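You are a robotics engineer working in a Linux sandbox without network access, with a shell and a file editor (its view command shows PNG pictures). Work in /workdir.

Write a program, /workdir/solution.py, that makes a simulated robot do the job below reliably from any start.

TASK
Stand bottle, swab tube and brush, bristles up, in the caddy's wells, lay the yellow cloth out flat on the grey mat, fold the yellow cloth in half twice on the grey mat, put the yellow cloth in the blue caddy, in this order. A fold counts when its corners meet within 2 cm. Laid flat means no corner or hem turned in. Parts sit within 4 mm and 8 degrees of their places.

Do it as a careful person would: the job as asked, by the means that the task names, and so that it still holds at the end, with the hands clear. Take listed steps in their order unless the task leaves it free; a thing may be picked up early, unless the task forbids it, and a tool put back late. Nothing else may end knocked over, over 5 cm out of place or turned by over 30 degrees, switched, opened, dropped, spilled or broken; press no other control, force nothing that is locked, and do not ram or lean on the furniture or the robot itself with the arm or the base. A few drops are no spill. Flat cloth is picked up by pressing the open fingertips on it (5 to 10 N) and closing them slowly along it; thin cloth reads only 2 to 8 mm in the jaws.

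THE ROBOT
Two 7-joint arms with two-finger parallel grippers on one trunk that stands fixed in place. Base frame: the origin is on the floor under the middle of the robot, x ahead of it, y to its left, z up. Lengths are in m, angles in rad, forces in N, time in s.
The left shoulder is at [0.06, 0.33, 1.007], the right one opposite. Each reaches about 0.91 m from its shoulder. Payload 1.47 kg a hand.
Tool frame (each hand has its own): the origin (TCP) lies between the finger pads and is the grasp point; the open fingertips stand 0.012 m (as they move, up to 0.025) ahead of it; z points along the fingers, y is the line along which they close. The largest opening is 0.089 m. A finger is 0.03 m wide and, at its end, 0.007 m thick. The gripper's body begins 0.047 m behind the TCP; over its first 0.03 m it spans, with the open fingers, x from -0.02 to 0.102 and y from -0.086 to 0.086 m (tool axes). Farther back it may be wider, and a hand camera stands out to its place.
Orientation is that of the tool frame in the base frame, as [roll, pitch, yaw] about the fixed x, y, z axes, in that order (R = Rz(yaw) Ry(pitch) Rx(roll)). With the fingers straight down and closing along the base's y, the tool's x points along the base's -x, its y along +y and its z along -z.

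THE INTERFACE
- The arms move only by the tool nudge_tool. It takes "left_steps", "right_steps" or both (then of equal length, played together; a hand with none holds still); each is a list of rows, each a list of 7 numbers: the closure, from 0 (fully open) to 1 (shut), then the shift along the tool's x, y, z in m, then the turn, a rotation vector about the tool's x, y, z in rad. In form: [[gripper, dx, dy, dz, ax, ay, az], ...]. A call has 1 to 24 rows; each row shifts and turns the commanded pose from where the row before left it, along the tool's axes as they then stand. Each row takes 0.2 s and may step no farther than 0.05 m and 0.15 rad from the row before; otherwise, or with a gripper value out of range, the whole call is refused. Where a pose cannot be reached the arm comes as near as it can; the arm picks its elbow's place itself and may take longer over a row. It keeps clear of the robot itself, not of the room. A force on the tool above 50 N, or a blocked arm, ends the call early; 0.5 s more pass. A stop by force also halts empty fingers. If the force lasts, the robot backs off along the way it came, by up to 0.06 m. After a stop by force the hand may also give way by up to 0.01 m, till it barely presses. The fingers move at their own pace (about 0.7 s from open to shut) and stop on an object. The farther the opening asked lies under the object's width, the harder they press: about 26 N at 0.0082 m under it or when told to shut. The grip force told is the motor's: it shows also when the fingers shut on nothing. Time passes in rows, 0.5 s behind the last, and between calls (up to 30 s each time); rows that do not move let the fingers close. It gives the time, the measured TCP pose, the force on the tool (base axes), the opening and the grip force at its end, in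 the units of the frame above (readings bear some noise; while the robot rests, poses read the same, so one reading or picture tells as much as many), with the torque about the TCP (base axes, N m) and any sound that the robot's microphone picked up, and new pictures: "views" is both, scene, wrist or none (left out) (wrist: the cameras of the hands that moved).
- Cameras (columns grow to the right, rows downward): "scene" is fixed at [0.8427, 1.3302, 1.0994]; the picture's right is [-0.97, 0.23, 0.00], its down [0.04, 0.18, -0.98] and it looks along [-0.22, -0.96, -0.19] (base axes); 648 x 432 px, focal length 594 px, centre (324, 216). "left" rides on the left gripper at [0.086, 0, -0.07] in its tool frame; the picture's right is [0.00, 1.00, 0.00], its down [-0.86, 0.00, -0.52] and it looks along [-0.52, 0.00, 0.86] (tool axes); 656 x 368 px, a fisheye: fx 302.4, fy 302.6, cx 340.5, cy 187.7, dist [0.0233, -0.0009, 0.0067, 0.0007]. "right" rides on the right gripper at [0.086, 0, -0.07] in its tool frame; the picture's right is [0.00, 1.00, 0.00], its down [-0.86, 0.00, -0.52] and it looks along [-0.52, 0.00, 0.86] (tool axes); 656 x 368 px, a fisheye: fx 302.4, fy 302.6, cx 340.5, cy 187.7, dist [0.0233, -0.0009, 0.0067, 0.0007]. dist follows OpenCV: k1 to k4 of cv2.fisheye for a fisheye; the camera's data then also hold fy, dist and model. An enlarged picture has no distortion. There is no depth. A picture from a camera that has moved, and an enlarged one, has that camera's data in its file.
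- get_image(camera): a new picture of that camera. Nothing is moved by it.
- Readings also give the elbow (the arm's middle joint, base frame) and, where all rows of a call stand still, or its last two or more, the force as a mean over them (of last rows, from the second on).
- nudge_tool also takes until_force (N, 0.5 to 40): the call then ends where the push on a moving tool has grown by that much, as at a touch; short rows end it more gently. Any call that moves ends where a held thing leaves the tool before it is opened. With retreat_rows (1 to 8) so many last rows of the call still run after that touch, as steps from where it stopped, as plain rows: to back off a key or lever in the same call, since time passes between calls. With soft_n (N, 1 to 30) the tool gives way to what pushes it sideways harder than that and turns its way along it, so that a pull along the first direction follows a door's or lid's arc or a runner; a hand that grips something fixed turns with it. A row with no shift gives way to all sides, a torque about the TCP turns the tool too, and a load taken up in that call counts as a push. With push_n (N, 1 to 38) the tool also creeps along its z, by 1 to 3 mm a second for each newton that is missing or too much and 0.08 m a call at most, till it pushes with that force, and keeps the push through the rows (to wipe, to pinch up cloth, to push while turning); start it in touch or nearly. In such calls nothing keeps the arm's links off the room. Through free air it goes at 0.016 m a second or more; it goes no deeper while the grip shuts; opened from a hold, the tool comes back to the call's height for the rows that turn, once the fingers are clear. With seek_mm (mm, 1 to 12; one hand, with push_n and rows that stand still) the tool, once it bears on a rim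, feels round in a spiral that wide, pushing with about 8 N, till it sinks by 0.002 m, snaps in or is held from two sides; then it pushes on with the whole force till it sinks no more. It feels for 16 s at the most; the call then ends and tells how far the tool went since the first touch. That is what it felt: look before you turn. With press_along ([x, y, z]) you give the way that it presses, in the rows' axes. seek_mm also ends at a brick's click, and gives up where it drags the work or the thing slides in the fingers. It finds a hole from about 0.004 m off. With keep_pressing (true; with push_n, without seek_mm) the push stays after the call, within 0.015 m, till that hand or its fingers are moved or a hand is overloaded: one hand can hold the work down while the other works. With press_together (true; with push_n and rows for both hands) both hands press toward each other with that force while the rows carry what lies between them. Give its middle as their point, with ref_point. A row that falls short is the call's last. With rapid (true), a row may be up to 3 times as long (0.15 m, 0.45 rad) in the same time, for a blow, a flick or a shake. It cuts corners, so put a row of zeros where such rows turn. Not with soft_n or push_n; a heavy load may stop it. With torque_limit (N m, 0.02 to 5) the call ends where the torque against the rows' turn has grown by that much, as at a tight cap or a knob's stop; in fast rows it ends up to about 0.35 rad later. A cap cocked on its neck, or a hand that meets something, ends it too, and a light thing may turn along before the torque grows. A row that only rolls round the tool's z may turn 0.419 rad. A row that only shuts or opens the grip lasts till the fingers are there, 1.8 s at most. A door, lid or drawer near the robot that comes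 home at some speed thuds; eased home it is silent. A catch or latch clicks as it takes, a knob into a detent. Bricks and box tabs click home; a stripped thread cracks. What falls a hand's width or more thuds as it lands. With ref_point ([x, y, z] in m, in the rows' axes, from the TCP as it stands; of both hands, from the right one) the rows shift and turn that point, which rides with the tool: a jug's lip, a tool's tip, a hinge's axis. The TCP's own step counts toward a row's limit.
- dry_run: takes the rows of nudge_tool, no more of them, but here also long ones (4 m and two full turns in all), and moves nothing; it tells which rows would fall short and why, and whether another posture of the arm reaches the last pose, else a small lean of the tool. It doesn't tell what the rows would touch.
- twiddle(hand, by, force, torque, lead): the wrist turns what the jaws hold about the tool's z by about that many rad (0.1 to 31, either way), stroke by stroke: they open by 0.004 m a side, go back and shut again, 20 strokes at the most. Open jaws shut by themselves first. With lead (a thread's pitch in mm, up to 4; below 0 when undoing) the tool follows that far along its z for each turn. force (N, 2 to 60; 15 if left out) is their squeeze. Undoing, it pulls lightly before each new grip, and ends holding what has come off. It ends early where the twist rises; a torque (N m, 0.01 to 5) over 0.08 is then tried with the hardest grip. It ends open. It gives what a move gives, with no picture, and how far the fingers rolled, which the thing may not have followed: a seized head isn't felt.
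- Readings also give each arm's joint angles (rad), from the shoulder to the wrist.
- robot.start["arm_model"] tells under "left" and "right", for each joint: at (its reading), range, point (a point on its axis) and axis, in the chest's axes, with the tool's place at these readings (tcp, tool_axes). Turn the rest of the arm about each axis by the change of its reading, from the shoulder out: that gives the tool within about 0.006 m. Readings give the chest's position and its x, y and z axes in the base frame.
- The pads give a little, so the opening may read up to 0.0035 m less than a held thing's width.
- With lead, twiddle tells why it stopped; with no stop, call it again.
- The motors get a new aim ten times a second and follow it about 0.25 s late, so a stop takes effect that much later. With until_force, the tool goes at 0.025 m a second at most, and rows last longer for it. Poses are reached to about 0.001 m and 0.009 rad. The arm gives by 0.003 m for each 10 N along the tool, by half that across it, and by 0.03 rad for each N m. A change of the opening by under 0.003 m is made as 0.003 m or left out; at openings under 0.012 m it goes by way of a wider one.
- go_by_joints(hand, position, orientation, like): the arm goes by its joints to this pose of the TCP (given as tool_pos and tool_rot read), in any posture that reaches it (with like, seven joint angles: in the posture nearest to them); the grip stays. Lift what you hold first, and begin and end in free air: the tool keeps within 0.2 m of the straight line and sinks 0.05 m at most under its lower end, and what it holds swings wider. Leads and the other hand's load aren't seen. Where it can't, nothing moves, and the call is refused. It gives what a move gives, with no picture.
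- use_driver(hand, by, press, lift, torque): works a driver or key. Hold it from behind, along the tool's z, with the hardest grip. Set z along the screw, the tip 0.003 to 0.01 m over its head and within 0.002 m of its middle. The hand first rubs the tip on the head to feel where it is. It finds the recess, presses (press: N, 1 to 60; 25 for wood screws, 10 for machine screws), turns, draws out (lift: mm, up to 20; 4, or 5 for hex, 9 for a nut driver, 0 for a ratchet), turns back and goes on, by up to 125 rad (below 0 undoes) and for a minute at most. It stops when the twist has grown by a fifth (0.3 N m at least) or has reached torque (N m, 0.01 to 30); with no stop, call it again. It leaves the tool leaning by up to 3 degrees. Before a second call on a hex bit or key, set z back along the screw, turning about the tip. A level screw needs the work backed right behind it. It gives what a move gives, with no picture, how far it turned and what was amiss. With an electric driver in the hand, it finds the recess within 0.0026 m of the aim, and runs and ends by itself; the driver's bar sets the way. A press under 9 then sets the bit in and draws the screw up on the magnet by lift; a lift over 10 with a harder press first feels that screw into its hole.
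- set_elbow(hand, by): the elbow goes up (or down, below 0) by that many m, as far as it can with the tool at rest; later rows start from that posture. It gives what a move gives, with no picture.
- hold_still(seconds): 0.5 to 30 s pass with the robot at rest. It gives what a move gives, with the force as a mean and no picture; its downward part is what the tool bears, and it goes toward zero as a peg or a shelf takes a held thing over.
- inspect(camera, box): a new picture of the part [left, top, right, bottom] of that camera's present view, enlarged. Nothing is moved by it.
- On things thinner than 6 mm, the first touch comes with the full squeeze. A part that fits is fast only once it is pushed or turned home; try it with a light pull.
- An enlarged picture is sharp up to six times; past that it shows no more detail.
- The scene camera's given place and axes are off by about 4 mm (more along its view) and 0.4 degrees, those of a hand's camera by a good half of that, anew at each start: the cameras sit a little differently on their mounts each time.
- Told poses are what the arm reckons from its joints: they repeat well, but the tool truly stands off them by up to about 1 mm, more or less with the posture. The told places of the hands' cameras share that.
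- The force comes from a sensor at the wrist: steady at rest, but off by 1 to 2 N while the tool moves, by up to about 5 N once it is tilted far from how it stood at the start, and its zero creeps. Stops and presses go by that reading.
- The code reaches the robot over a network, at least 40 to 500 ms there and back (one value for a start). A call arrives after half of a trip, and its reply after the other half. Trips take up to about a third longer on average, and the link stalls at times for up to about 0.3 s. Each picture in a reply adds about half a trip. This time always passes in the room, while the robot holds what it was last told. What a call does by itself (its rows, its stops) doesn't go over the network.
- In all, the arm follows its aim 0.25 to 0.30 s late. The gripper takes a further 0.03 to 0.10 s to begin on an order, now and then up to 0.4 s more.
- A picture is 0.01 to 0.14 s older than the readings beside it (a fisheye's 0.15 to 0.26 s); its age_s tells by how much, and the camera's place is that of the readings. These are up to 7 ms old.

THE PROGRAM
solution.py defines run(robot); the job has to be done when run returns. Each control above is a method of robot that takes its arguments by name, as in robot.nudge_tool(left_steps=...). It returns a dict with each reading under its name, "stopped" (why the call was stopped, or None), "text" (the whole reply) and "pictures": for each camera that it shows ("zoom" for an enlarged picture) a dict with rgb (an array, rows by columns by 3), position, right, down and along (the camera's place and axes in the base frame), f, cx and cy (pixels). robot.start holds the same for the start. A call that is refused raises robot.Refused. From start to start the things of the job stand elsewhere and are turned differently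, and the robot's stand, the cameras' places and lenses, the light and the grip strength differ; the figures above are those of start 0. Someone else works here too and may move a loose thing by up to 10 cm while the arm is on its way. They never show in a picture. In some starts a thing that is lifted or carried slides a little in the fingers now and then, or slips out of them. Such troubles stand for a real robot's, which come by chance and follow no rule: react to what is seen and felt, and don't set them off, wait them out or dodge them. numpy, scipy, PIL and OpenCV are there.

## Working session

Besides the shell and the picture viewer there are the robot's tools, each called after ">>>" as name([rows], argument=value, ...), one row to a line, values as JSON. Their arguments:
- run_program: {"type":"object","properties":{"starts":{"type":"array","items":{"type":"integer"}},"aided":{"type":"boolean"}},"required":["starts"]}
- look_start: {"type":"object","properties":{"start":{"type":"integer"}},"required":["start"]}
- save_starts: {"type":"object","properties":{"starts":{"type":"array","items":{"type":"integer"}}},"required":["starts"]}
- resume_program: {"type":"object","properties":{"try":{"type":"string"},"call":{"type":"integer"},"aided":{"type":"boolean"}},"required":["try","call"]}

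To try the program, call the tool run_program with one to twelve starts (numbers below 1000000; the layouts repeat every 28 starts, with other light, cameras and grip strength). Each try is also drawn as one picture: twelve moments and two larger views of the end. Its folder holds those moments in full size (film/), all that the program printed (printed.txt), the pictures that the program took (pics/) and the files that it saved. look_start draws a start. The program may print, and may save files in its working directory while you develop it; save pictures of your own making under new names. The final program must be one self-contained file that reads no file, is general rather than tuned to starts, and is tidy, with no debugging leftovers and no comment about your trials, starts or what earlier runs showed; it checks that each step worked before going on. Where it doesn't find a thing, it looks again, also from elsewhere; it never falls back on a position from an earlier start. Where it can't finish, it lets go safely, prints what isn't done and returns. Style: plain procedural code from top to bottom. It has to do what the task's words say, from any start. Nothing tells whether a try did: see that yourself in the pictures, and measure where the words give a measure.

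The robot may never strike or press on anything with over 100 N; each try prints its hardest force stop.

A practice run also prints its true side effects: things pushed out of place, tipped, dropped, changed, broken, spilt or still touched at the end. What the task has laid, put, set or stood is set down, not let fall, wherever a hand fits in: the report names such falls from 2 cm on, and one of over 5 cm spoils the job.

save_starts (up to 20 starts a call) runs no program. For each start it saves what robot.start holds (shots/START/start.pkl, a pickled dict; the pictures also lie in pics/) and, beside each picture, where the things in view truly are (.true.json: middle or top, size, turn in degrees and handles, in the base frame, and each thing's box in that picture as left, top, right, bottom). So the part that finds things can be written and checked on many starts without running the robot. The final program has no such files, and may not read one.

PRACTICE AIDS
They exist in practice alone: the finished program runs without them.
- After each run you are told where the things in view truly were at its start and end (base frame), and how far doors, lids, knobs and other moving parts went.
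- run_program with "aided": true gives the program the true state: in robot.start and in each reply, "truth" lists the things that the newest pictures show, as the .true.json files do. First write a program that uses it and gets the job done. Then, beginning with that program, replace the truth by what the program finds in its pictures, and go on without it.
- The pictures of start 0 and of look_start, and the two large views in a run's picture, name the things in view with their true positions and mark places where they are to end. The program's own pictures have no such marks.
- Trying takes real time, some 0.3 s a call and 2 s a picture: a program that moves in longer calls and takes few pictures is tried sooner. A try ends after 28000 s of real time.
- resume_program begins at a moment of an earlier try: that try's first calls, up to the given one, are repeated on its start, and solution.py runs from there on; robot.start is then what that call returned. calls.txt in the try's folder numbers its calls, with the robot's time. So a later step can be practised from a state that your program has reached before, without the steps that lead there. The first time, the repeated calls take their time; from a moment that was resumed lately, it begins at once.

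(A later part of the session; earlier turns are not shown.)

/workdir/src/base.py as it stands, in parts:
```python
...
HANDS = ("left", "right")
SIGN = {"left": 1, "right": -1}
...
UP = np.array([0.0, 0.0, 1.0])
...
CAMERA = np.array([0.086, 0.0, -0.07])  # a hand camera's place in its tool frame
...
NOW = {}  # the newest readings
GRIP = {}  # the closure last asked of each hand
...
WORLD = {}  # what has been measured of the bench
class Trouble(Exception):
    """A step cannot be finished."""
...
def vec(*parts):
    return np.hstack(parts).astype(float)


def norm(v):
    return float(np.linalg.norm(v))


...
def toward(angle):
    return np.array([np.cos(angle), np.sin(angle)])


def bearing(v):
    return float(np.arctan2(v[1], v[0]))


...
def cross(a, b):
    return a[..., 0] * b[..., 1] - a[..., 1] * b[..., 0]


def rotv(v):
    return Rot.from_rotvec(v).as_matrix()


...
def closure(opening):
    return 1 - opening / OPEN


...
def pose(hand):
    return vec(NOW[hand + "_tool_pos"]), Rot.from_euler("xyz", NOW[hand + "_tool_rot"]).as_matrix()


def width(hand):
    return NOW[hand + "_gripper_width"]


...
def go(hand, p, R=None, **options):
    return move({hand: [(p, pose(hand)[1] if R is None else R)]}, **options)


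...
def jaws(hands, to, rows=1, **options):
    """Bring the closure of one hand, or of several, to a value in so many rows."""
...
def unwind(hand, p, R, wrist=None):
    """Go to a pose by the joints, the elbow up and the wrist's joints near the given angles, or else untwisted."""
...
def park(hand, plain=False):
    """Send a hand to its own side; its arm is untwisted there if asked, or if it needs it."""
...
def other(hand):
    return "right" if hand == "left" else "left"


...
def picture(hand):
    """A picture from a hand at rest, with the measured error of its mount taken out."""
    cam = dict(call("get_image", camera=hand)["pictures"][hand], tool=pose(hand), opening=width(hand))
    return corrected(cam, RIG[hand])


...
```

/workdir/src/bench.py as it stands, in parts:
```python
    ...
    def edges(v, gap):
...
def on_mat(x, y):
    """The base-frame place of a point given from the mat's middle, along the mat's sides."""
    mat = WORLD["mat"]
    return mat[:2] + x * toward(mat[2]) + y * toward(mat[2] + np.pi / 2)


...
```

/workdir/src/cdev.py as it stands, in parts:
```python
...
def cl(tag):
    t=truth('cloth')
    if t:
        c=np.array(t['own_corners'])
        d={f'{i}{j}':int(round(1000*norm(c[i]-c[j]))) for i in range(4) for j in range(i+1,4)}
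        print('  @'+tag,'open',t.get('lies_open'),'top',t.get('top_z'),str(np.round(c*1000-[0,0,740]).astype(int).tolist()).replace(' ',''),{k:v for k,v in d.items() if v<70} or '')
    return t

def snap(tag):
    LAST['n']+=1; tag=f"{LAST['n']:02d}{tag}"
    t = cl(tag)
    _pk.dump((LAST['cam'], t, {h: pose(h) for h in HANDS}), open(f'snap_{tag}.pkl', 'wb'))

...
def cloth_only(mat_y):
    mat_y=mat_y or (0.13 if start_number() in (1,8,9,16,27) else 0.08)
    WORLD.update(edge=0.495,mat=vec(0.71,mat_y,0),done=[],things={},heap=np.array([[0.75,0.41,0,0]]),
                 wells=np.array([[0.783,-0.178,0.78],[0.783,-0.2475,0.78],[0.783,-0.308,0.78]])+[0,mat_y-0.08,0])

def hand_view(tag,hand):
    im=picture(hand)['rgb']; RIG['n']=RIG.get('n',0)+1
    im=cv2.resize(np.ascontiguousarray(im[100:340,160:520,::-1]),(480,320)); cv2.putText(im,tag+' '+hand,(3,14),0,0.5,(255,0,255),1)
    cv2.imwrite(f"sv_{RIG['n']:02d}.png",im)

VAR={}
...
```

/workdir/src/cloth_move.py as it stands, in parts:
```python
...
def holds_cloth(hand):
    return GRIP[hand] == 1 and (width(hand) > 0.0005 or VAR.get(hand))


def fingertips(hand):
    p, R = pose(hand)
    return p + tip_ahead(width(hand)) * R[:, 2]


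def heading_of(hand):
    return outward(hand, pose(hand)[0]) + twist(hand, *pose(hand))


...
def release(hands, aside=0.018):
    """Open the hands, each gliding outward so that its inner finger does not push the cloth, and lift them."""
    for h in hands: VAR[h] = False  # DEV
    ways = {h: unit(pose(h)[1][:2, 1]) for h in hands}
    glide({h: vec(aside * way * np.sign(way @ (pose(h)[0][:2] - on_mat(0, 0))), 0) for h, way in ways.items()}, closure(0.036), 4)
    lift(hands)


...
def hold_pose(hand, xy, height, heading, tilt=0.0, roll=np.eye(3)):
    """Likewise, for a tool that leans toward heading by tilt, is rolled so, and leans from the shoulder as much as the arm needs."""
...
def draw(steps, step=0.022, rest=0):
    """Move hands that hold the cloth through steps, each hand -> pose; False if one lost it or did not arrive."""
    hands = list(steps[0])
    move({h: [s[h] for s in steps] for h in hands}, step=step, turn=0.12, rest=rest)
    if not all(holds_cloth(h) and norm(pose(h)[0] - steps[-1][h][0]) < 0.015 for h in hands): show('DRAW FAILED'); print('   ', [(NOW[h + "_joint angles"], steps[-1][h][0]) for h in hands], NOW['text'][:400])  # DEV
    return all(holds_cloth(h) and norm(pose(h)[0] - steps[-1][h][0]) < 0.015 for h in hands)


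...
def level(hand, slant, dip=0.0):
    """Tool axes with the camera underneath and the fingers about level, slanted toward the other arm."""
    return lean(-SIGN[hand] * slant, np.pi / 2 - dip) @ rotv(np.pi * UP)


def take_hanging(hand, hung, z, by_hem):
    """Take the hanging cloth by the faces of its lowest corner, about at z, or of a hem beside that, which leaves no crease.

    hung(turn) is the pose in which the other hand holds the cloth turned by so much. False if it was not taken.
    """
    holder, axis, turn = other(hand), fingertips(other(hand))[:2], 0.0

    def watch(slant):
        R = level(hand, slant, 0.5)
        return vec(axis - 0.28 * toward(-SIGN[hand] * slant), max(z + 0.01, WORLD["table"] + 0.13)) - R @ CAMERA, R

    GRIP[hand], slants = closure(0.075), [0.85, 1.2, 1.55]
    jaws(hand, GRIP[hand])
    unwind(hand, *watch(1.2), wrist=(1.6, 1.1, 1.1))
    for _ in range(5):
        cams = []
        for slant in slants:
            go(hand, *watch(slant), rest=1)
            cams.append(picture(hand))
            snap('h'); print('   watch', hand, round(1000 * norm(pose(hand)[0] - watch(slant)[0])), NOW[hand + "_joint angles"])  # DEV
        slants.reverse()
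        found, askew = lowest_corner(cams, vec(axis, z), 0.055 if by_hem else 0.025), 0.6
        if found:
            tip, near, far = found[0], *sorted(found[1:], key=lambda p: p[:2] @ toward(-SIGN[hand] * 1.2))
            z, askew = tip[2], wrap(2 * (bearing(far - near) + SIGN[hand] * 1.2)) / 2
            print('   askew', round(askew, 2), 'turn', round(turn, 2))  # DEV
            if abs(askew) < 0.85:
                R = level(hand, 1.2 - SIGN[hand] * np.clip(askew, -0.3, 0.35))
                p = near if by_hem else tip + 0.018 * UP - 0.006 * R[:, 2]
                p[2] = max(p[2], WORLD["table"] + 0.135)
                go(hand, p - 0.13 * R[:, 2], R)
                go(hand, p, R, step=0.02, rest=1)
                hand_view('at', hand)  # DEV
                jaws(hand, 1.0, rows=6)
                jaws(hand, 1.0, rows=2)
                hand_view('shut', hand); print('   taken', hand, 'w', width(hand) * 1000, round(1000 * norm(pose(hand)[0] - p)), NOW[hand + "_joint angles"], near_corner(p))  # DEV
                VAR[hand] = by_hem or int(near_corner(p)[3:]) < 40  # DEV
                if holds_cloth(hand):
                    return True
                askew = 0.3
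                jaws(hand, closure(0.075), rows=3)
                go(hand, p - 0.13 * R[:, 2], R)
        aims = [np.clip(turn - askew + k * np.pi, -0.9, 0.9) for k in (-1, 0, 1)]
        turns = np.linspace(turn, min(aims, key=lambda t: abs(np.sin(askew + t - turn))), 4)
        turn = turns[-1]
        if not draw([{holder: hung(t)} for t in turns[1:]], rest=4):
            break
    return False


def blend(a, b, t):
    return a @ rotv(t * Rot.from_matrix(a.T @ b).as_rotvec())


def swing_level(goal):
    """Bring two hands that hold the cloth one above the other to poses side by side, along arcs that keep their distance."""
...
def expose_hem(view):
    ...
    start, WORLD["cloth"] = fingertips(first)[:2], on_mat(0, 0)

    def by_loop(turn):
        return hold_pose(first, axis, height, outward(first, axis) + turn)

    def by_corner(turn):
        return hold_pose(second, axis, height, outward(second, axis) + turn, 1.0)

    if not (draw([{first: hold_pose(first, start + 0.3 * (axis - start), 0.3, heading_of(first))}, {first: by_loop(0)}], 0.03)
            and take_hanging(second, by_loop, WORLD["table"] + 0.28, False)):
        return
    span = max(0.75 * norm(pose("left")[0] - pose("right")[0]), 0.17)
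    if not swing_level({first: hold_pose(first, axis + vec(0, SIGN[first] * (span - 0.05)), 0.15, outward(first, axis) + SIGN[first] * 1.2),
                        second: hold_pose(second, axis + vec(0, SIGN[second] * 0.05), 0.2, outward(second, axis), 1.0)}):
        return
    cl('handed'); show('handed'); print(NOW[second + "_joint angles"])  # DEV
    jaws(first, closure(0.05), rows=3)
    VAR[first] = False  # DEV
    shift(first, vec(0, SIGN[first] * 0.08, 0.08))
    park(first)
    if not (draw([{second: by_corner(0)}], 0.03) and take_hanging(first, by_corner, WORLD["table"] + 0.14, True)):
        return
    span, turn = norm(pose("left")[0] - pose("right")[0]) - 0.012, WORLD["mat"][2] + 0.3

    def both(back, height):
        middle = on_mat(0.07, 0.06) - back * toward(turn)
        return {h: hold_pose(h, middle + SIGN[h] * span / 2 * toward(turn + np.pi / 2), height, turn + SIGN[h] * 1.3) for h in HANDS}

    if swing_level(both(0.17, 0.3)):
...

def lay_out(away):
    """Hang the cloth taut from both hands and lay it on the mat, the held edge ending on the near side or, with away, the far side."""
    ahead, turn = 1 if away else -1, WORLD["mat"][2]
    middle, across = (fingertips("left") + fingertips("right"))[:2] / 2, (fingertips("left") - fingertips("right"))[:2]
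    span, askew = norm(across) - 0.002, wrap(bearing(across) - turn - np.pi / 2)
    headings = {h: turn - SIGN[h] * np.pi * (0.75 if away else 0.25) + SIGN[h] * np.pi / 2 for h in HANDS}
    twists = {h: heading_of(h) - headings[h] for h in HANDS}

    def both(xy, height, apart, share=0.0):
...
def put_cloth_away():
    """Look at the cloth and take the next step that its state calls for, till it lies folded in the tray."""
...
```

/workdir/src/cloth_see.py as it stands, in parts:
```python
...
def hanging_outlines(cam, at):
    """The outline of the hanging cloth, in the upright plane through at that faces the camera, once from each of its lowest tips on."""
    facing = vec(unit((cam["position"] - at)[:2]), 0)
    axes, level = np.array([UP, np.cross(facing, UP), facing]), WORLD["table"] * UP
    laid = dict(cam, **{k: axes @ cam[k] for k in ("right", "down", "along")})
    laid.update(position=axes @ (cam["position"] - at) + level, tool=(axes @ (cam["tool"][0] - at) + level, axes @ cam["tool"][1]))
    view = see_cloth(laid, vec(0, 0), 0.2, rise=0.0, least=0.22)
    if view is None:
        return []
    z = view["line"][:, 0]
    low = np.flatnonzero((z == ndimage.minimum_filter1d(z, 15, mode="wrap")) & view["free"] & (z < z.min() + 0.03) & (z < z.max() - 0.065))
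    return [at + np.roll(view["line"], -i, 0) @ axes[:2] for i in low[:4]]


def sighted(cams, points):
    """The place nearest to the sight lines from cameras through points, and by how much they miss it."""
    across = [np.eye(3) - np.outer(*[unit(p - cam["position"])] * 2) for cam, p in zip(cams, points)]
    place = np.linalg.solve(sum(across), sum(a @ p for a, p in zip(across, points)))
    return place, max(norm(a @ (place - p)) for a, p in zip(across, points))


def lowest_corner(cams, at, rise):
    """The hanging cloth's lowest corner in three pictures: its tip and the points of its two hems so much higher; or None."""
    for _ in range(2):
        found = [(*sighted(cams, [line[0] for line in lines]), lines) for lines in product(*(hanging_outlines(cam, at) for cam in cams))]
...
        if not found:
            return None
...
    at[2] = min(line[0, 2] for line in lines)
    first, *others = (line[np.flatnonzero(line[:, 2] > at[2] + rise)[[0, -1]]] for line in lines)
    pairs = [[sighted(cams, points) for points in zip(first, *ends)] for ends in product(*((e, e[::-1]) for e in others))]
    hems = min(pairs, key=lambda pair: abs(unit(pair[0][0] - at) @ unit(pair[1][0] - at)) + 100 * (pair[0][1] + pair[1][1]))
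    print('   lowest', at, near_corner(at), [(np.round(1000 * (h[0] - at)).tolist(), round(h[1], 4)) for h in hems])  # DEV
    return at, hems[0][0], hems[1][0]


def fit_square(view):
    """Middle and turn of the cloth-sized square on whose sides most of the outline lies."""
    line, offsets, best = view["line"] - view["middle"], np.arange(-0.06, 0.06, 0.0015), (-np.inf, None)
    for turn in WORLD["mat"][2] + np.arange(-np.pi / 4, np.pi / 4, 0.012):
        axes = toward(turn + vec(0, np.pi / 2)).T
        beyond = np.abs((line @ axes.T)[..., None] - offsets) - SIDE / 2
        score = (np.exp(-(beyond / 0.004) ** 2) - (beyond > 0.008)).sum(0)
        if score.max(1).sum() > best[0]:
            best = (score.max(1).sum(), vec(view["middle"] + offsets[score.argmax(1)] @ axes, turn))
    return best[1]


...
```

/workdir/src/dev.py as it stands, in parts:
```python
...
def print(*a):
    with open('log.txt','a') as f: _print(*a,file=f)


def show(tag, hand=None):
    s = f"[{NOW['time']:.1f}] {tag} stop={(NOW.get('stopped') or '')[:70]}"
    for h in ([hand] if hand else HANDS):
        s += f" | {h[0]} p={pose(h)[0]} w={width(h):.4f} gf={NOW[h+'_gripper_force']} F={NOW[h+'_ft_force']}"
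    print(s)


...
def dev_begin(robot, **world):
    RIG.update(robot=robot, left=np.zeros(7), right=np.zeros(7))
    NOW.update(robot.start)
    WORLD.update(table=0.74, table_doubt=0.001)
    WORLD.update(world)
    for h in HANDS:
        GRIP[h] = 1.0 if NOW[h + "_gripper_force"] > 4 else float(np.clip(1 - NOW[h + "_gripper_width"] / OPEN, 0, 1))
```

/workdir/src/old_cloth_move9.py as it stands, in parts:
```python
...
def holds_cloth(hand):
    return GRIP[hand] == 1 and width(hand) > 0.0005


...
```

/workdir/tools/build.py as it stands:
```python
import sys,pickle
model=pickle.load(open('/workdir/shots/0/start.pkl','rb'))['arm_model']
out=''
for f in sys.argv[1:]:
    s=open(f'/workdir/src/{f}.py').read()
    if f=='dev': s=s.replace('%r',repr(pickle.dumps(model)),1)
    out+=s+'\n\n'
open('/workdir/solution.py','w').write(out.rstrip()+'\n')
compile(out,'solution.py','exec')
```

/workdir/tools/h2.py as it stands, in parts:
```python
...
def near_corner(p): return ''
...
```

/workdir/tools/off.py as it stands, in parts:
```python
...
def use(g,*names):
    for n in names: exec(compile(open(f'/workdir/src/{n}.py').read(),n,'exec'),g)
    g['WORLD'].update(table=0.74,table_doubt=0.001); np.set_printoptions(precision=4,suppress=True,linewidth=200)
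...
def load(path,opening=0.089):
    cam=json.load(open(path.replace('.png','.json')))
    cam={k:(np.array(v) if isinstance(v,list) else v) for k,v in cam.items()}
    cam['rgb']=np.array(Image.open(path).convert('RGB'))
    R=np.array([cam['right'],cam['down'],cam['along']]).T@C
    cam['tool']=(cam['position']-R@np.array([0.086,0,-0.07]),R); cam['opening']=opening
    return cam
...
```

View /workdir/out/t.jpg

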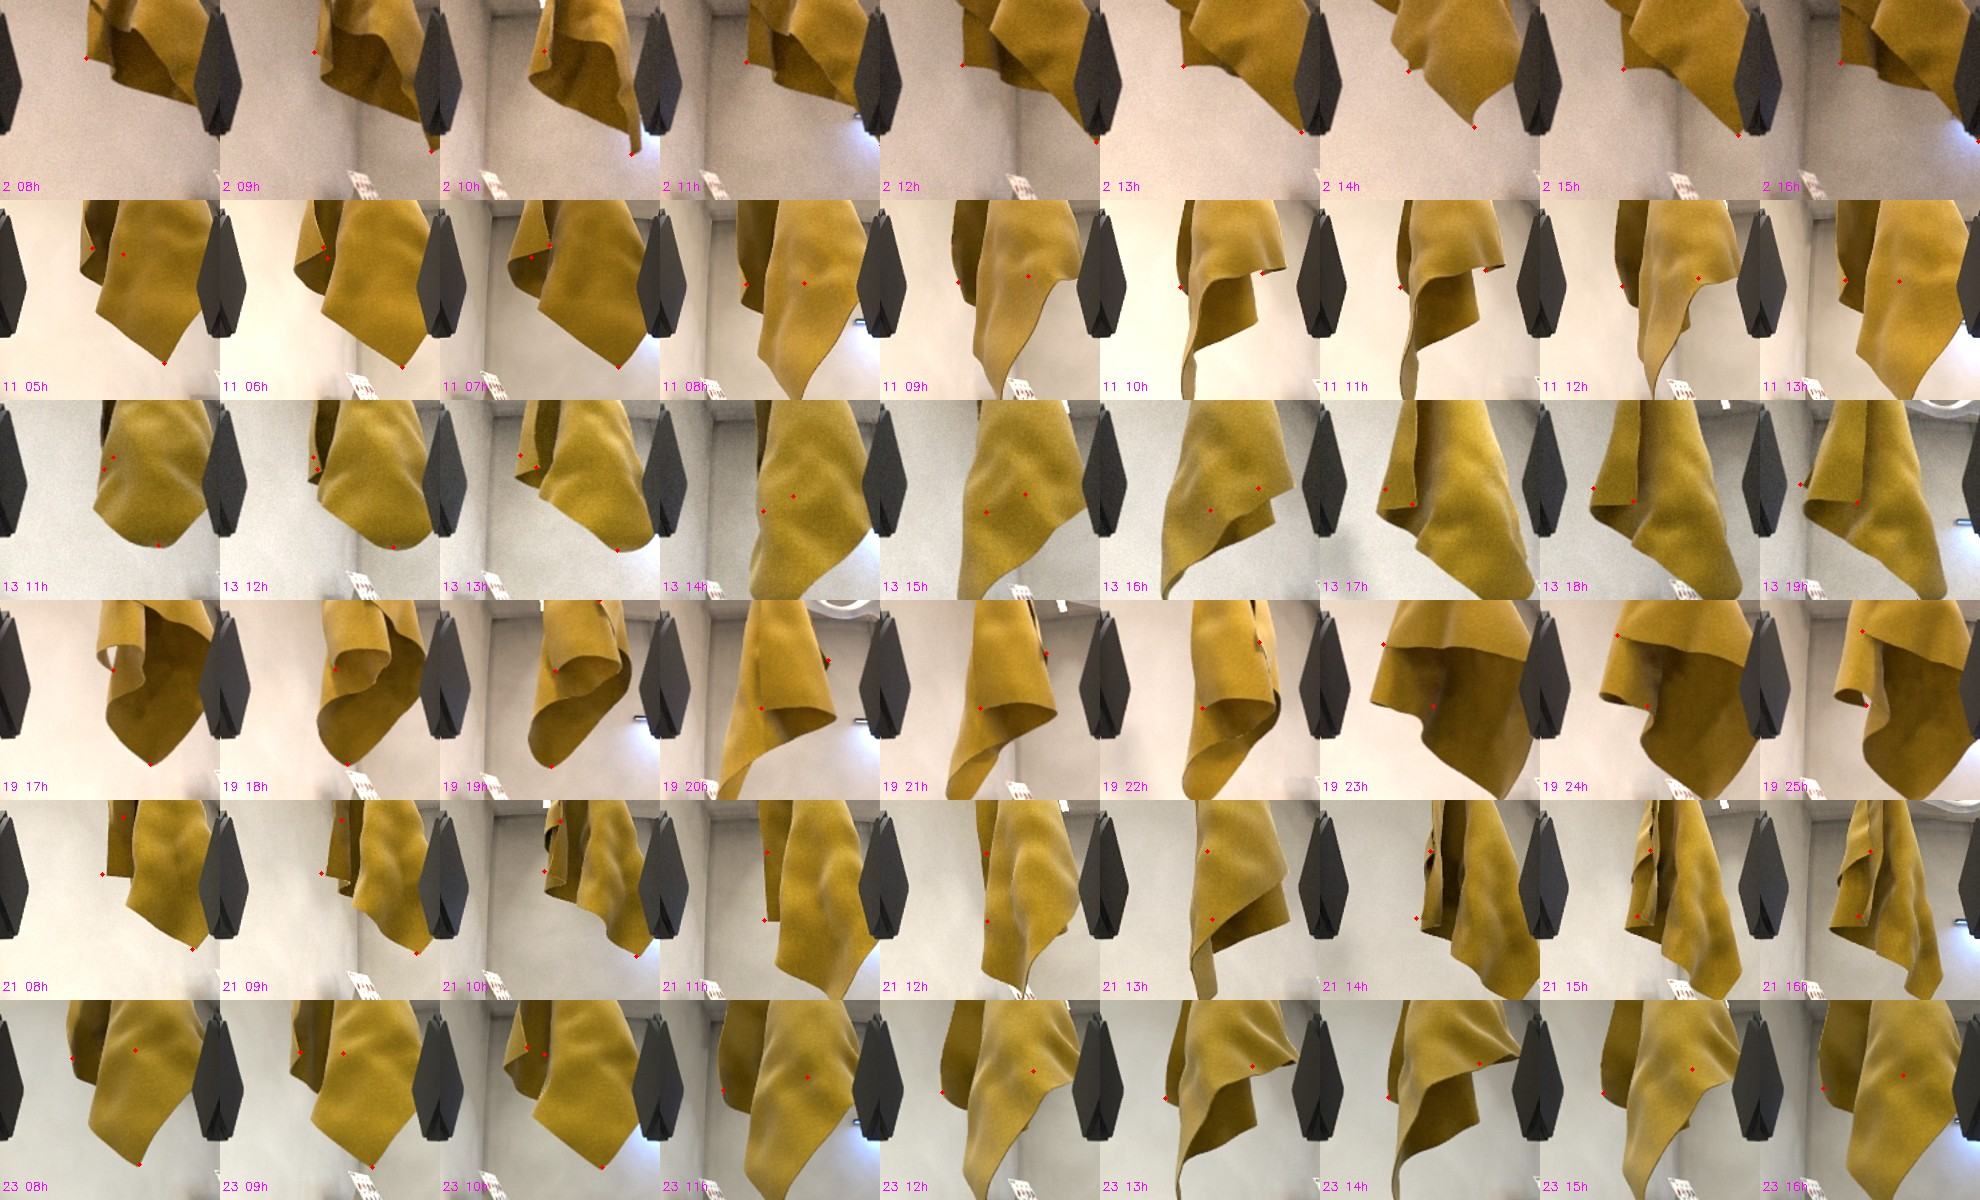

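```bash
cd /workdir; cat > tools/h5.py <<'EOF'
import sys,pickle,glob; sys.path.insert(0,'/workdir/tools')
from off import *
use(globals(),'base','bench','cloth_see')
WORLD.update(table=0.74,edge=0.495,mat=vec(0.71,0.08,0))
second=sys.argv[1]=='2'; rises=[float(r) for r in sys.argv[2].split(',')]
for d in sys.argv[3:]:
    out=[]
    for f in sorted(glob.glob(d+'/snap_*h.pkl')):
        cam,t,hands=pickle.load(open(f,'rb'))
        taker='left' if norm(cam['tool'][0]-hands['left'][0])<0.01 else 'right'
        if (taker=='left')!=second: continue
        c=np.array(t['own_corners']); low=c[c[:,2].argmin()]
        ls=hanging_outlines(cam,low)
        R=hands[other(taker)][1]; head=bearing(np.cross(UP,R[:,1]))
        rel=(bearing(low-cam['position'])-head)
        if not ls: out.append((rel,'none')); continue
        line=min(ls,key=lambda l:l[0,2]); ws=[]
        for rise in rises:
            e=line[np.flatnonzero(line[:,2]>low[2]+rise)[[0,-1]]]; ws.append('%d'%(1000*norm(e[0]-e[1])))
        out.append((rel,'/'.join(ws)))
    print(d[5:],' '.join(f'{a:.2f}:{w}' for a,w in sorted(out)))
EOF
python3 tools/h5.py 2 0.03,0.055 runs/075_start2 runs/077_start{2,5,11,13,15,17,19,20,21,23}; python3 tools/h5.py 1 0.025 runs/07[57]_start{2,5,11,15,20,21} runs/077_start{13,17,19,23}
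```

```text
075_start2 -2.23:54/77 -1.94:43/69 -1.73:30/65 -1.62:27/63 -1.43:24/61 -1.42:25/62 -1.41:27/62 -1.41:21/58 -1.09:17/53 -1.09:17/55 -1.08:18/52 -1.07:22/48 -0.76:30/50 -0.74:28/49 -0.73:27/47
077_start2 -2.42:19/65 -2.13:none -1.92:none -1.83:none -1.63:none -1.62:none -1.62:none -1.56:none -1.23:none -1.23:none -1.20:none -1.16:none -0.75:43/76 -0.75:45/76 -0.70:51/79
077_start5 -2.32:38/72 -1.93:11/51 -1.53:13/19
077_start11 -2.38:63/87 -2.05:57/78 -1.63:57/72 -1.37:37/68 -1.36:38/69 -1.36:36/66 -1.35:29/58 -0.95:none -0.93:none -0.92:none -0.92:none -0.50:8/26 -0.48:11/25 -0.48:12/31 -0.48:10/28
077_start13 -3.20:57/85 -3.20:50/82 -2.89:72/99 -2.88:65/92 -2.56:77/99 -2.55:87/99 -2.38:58/85 -2.02:67/80 -1.62:77/73 -1.33:59/78 -1.30:44/69 -0.90:35/64 -0.89:26/56 -0.48:18/64 -0.47:22/68
077_start15 -2.28:30/97 -2.02:21/84 -1.80:21/72 -1.71:19/65 -1.52:21/60 -1.52:23/58 -1.52:22/58 -1.49:46/51 -1.19:none -1.19:none -1.18:none -1.16:none -0.83:none -0.83:none -0.82:none
077_start17 -2.17:15/46 -1.82:19/28 -1.46:41/48
077_start19 -2.93:16/46 -2.92:24/39 -2.62:27/35 -2.61:37/48 -2.34:42/54 -2.32:50/64 -2.15:61/75 -1.86:67/92 -1.58:71/98 -1.39:73/106 -1.08:64/106 -0.76:53/90
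077_start20 -3.24:46/39 -3.21:45/46 -2.88:54/57 -2.81:55/71 -2.49:64/82 -2.40:67/105 -2.20:81/130 -1.76:89/127 -1.35:92/110 -1.21:60/98 -1.12:74/100 -0.77:43/79 -0.73:63/81 -0.36:42/56 -0.34:52/50
077_start21 -3.21:55/79 -3.03:37/65 -2.86:66/81 -2.72:53/77 -2.58:71/77 -2.44:28/55 -2.42:63/67 -2.09:36/54 -1.73:42/48 -1.49:38/57 -1.47:58/54 -1.07:21/52 -1.00:33/54 -0.61:18/54 -0.51:14/52
077_start23 -2.33:66/86 -1.94:63/80 -1.55:54/73 -1.32:49/68 -1.31:44/64 -1.29:40/59 -0.89:23/36 -0.89:19/32 -0.88:21/35 -0.47:1/37 -0.46:0/38 -0.45:5/41
075_start2 1.15:39 1.52:42 1.77:51 1.91:50 2.16:49 2.58:37
077_start2 1.15:74 1.52:56 1.90:55 2.12:27 2.50:9 2.86:32
075_start5 0.28:19 0.64:11 0.88:12 1.05:23 1.07:9 1.28:25 1.42:11 1.64:30 1.70:38 1.81:26 2.06:42 2.07:42 2.50:45 2.50:46 2.92:38
077_start5 1.08:11 1.43:28 1.80:44
075_start11 0.79:9 1.09:7 1.11:11 1.24:14 1.42:23 1.46:26 1.58:26 1.59:29 1.77:32 1.91:41 1.94:40 1.95:38 2.31:52 2.35:50 2.73:51
077_start11 1.09:11 1.39:11 1.72:21
075_start15 0.38:54 0.68:48 1.01:39 1.12:33 1.31:36 1.45:33 1.63:28 1.63:25 1.80:none 1.85:24 1.96:9 1.97:36 2.20:33 2.32:12 2.56:44
077_start15 1.19:14 1.51:32 1.85:51
075_start20 1.29:43 1.58:40 1.87:36 1.97:35 1.97:35 1.97:37 1.97:36 2.27:30 2.27:29 2.27:30 2.27:31 2.58:22 2.58:22 2.58:22 2.58:22
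077_start20 0.36:69 0.69:70 1.03:62 1.25:33 1.56:44 1.56:56 1.87:50 1.97:38 2.42:15
075_start21 1.18:43 1.48:48 1.80:48 1.99:51 2.00:52 2.00:52 2.01:49 2.30:41 2.31:41 2.31:40 2.32:38 2.63:25 2.63:24 2.63:23 2.64:23
077_start21 1.38:60 1.69:48 2.01:33 2.08:37 2.38:31 2.67:26
077_start13 0.33:11 0.63:17 0.96:28 1.04:14 1.38:24 1.76:35 1.94:9 2.35:21 2.77:36
077_start17 1.37:39 1.70:35 2.03:27 2.17:29 2.49:23 2.81:13
077_start19 0.44:19 0.74:3 0.75:4 1.06:24 1.06:16 1.17:none 1.19:42 1.38:42 1.49:none 1.51:54 1.62:34 1.82:none 1.86:61 1.97:49 2.34:60
077_start23 0.44:29 0.73:16 1.04:7 1.09:19 1.42:35 1.78:43
```

```bash
cd /workdir; cp src/cloth_move.py src/old_cloth_move10.py; python3 - <<'EOF'
s=open('src/cloth_see.py').read()
a=s.index('def lowest_corner'); b=s.index('def fit_square')
s=s[:a]+'''def lowest_corner(cams, at, rise):
    """The hanging cloth's lowest tip in several pictures, and for each the two points of its outline so much higher; or None."""
    for _ in range(2):
        found = [(*sighted(cams, [line[0] for line in lines]), lines) for lines in product(*(hanging_outlines(cam, at) for cam in cams))]
        found = [f for f in found if f[1] < 0.011 and norm(f[0] - at) < 0.2]
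        if not found:
            return None
        at, _, lines = min(found, key=lambda f: f[0][2] + 2 * f[1])
    at[2] = min(line[0, 2] for line in lines)
    return at, [line[np.flatnonzero(line[:, 2] > at[2] + rise)[[0, -1]]] for line in lines]


'''+s[b:]
s=s.replace("(z < z.max() - 0.065)","(z < z.max() - 0.1)")
open('src/cloth_see.py','w').write(s)

s=open('src/cloth_move.py').read()
a=s.index('def take_hanging'); b=s.index('def blend')
s=s[:a]+'''def take_hanging(hand, hung, z, by_hem):
    """Take the hanging cloth by the faces of its lowest corner, about at z, or of a hem beside that, which leaves no crease.

    hung(turn) is the pose in which the other hand holds the cloth turned by so much. The cloth is turned till the hand
    sees that part edge on. False if it was not taken.
    """
    holder, slants, least = other(hand), [0.8, 1.2, 1.6], {}
    rise, thin, backs = (0.06, 0.042, (0.052, 0.036)) if by_hem else (0.02, 0.026, (0.006,))

    def watch(slant):
        R = level(hand, slant, 0.25)
        return vec(fingertips(holder)[:2] - 0.28 * toward(-SIGN[hand] * slant), max(z - 0.03, WORLD["table"] + 0.125)) - R @ CAMERA, R

    for turn in (0.9, 0.0, -0.9, None, None):
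        turn, thin = (min(least, key=least.get), 0.07) if turn is None else (turn, thin)
        if not draw([{holder: hung(SIGN[holder] * turn)}], 0.03, rest=4):
            break
        if not least:
            jaws(hand, 0.0)
            unwind(hand, *watch(1.2), wrist=(1.6, 1.1, 1.1))
        slants.reverse()
        cams, least[turn] = [], 1.0
        for slant in slants:
            go(hand, *watch(slant), rest=1)
            cams.append(picture(hand))
            snap('h'); print('   watch', hand, round(1000 * norm(pose(hand)[0] - watch(slant)[0])), NOW[hand + "_joint angles"])  # DEV
        found = lowest_corner(cams, vec(fingertips(holder)[:2], z), rise)
        if found is None:
            continue
        tip, z = found[0], found[0][2]
        least[turn], edges, cam = min(((norm(e[0] - e[1]), e, cam) for e, cam in zip(found[1], cams)), key=lambda seen: seen[0])
        print('   lowest', turn, tip, near_corner(tip), [round(1000 * norm(e[0] - e[1])) for e in found[1]], slants)  # DEV
        if least[turn] > thin:
            continue
        R, middle = level(hand, -SIGN[hand] * bearing(tip - cam["position"])), edges.mean(0)
        middle[2] = max(middle[2], WORLD["table"] + 0.135)
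        GRIP[hand], least[turn] = closure(0.075), 0.5
        go(hand, middle - 0.14 * R[:, 2], R)
        for back in backs:
            go(hand, middle - back * R[:, 2], R, step=0.02, rest=1)
            hand_view('at', hand)  # DEV
            jaws(hand, 1.0, rows=6)
            jaws(hand, 1.0, rows=2)
            hand_view('shut', hand); print('   taken', hand, 'w', width(hand) * 1000, round(1000 * norm(pose(hand)[0] - middle + back * R[:, 2])), NOW[hand + "_joint angles"], near_corner(pose(hand)[0]))  # DEV
            if holds_cloth(hand):
                return True
            jaws(hand, closure(0.075), rows=3)
        go(hand, middle - 0.14 * R[:, 2], R)
        GRIP[hand] = 0.0
    return False


'''+s[b:]
s=s.replace('return GRIP[hand] == 1 and (width(hand) > 0.0005 or VAR.get(hand))','return GRIP[hand] == 1 and width(hand) > 0.0005')
s=s.replace("    for h in hands: VAR[h] = False  # DEV\n","").replace("    VAR[first] = False  # DEV\n","")
a=s.index('    if not (draw([{first: hold_pose(first, start + 0.3'); b=s.index('    span = max(0.75 * norm')
s=s[:a]+'''    if not (draw([{first: hold_pose(first, start + 0.3 * (axis - start), 0.3, heading_of(first))}], 0.03)
            and take_hanging(second, by_loop, WORLD["table"] + 0.31, False)):
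        return
'''+s[b:]
a=s.index('    if not (draw([{second: by_corner(0)}], 0.03)'); b=s.index('def lay_out')
s=s[:a]+'''    if not take_hanging(first, by_corner, WORLD["table"] + 0.17, True):
        return
    span, turn = norm(pose("left")[0] - pose("right")[0]) - 0.012, WORLD["mat"][2] - SIGN[first] * 0.35

    def both(back, height, roll=0.0):
        middle, rolled = on_mat(-0.135, -0.02 * SIGN[first]) + back * toward(turn), rotv(roll * np.cross(vec(toward(turn), 0), UP))
        return {h: hold_pose(h, middle + SIGN[h] * span / 2 * toward(turn + np.pi / 2), height, turn + SIGN[h] * 1.4, 0, rolled) for h in HANDS}

    if swing_level(both(0.1, 0.3)):
        cl('doubled'); show('doubled'); print(span, NOW["left_joint angles"], NOW["right_joint angles"])  # DEV
        way = ((0.24, 0.29, 0.3), (0.24, 0.235, 0.3), (0.19, 0.18, 0.4), (0.12, 0.115, 0.5), (0.05, 0.055, 0.6), (0, 0.025, 0.6))
        if draw([both(*spot) for spot in way], 0.02):
            cl('laid'); show('laid')  # DEV
            release(HANDS, 0.035)


'''+s[b:]
open('src/cloth_move.py','w').write(s)
EOF
cat > src/c27.py <<'EOF'
def run(robot):
    dev_begin(robot); t0=_tm.time()
    cloth_only(0); VAR.update(limit=170,short=0.007,cycles=0,twos=0)
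    park('left',True); park('right',True)
    try:
        put_cloth_away()
    except Trouble as e:
        print('TROUBLE',e)
    print('real',_tm.time()-t0,NOW['time'])

def fold_lengthwise(square): raise Trouble('FLAT')
_eh=expose_hem
def expose_hem(view):
    VAR['cycles']+=1
    if VAR['cycles']>1: raise Trouble('dev limit')
    return _eh(view)
_lo=lay_out
def lay_out(away):
    VAR['twos']+=1
    return _lo(away)
_pinch=pinch
def pinch(*a):
    if VAR['twos']: raise Trouble('second TWO')
    return _pinch(*a)
EOF
python3 tools/build.py base bench items cloth_see cloth_move dev cdev c27; cat tools/kin.py | head -60
```

```text
import numpy as np, pickle
from scipy.spatial.transform import Rotation as Rot
from scipy.optimize import least_squares
MODEL=pickle.load(open('/workdir/shots/0/start.pkl','rb'))['arm_model']
CH=np.array([0,0,1.007])
def rv(v): return Rot.from_rotvec(v).as_matrix()
def fk(hand,q,full=False):
    m=MODEL[hand]; R=np.eye(3); t=np.zeros(3); pts=[]; axs=[]
    for i in range(7):
        a=np.array(m['axis'][i]); a=a/np.linalg.norm(a); p=np.array(m['point'][i])
        pts.append(R@p+t+CH); axs.append(R@a)
        Ri=rv(a*(q[i]-m['at'][i])); t=R@(p-Ri@p)+t; R=R@Ri
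    P=R@np.array(m['tcp'])+t+CH; T=R@np.array(m['tool_axes']).T
    return (P,T,np.array(pts),np.array(axs)) if full else (P,T)
def ik(hand,p,R,q0,it=80):
    q=np.array(q0,float); rng=np.array(MODEL[hand]['range'])
    for _ in range(it):
        P,T,pts,axs=fk(hand,q,True)
        e=np.r_[p-P,0.3*Rot.from_matrix(R@T.T).as_rotvec()]
        if np.linalg.norm(e)<1e-4: break
        J=np.vstack([np.cross(axs,P-pts).T,0.3*axs.T])
        dq=J.T@np.linalg.solve(J@J.T+1e-4*np.eye(6),e)
        q=np.clip(q+dq*min(1,0.3/np.abs(dq).max()),rng[:,0]+.03,rng[:,1]-.03)
    return q,np.linalg.norm(e)
def lean(az,tilt,roll=0):
    # az: direction the fingers lean to; roll 0: camera on the outer/upper side
    return rv([0,0,az])@rv([0,-tilt,0])@np.diag([1.,-1,-1])@rv([0,0,roll])
```

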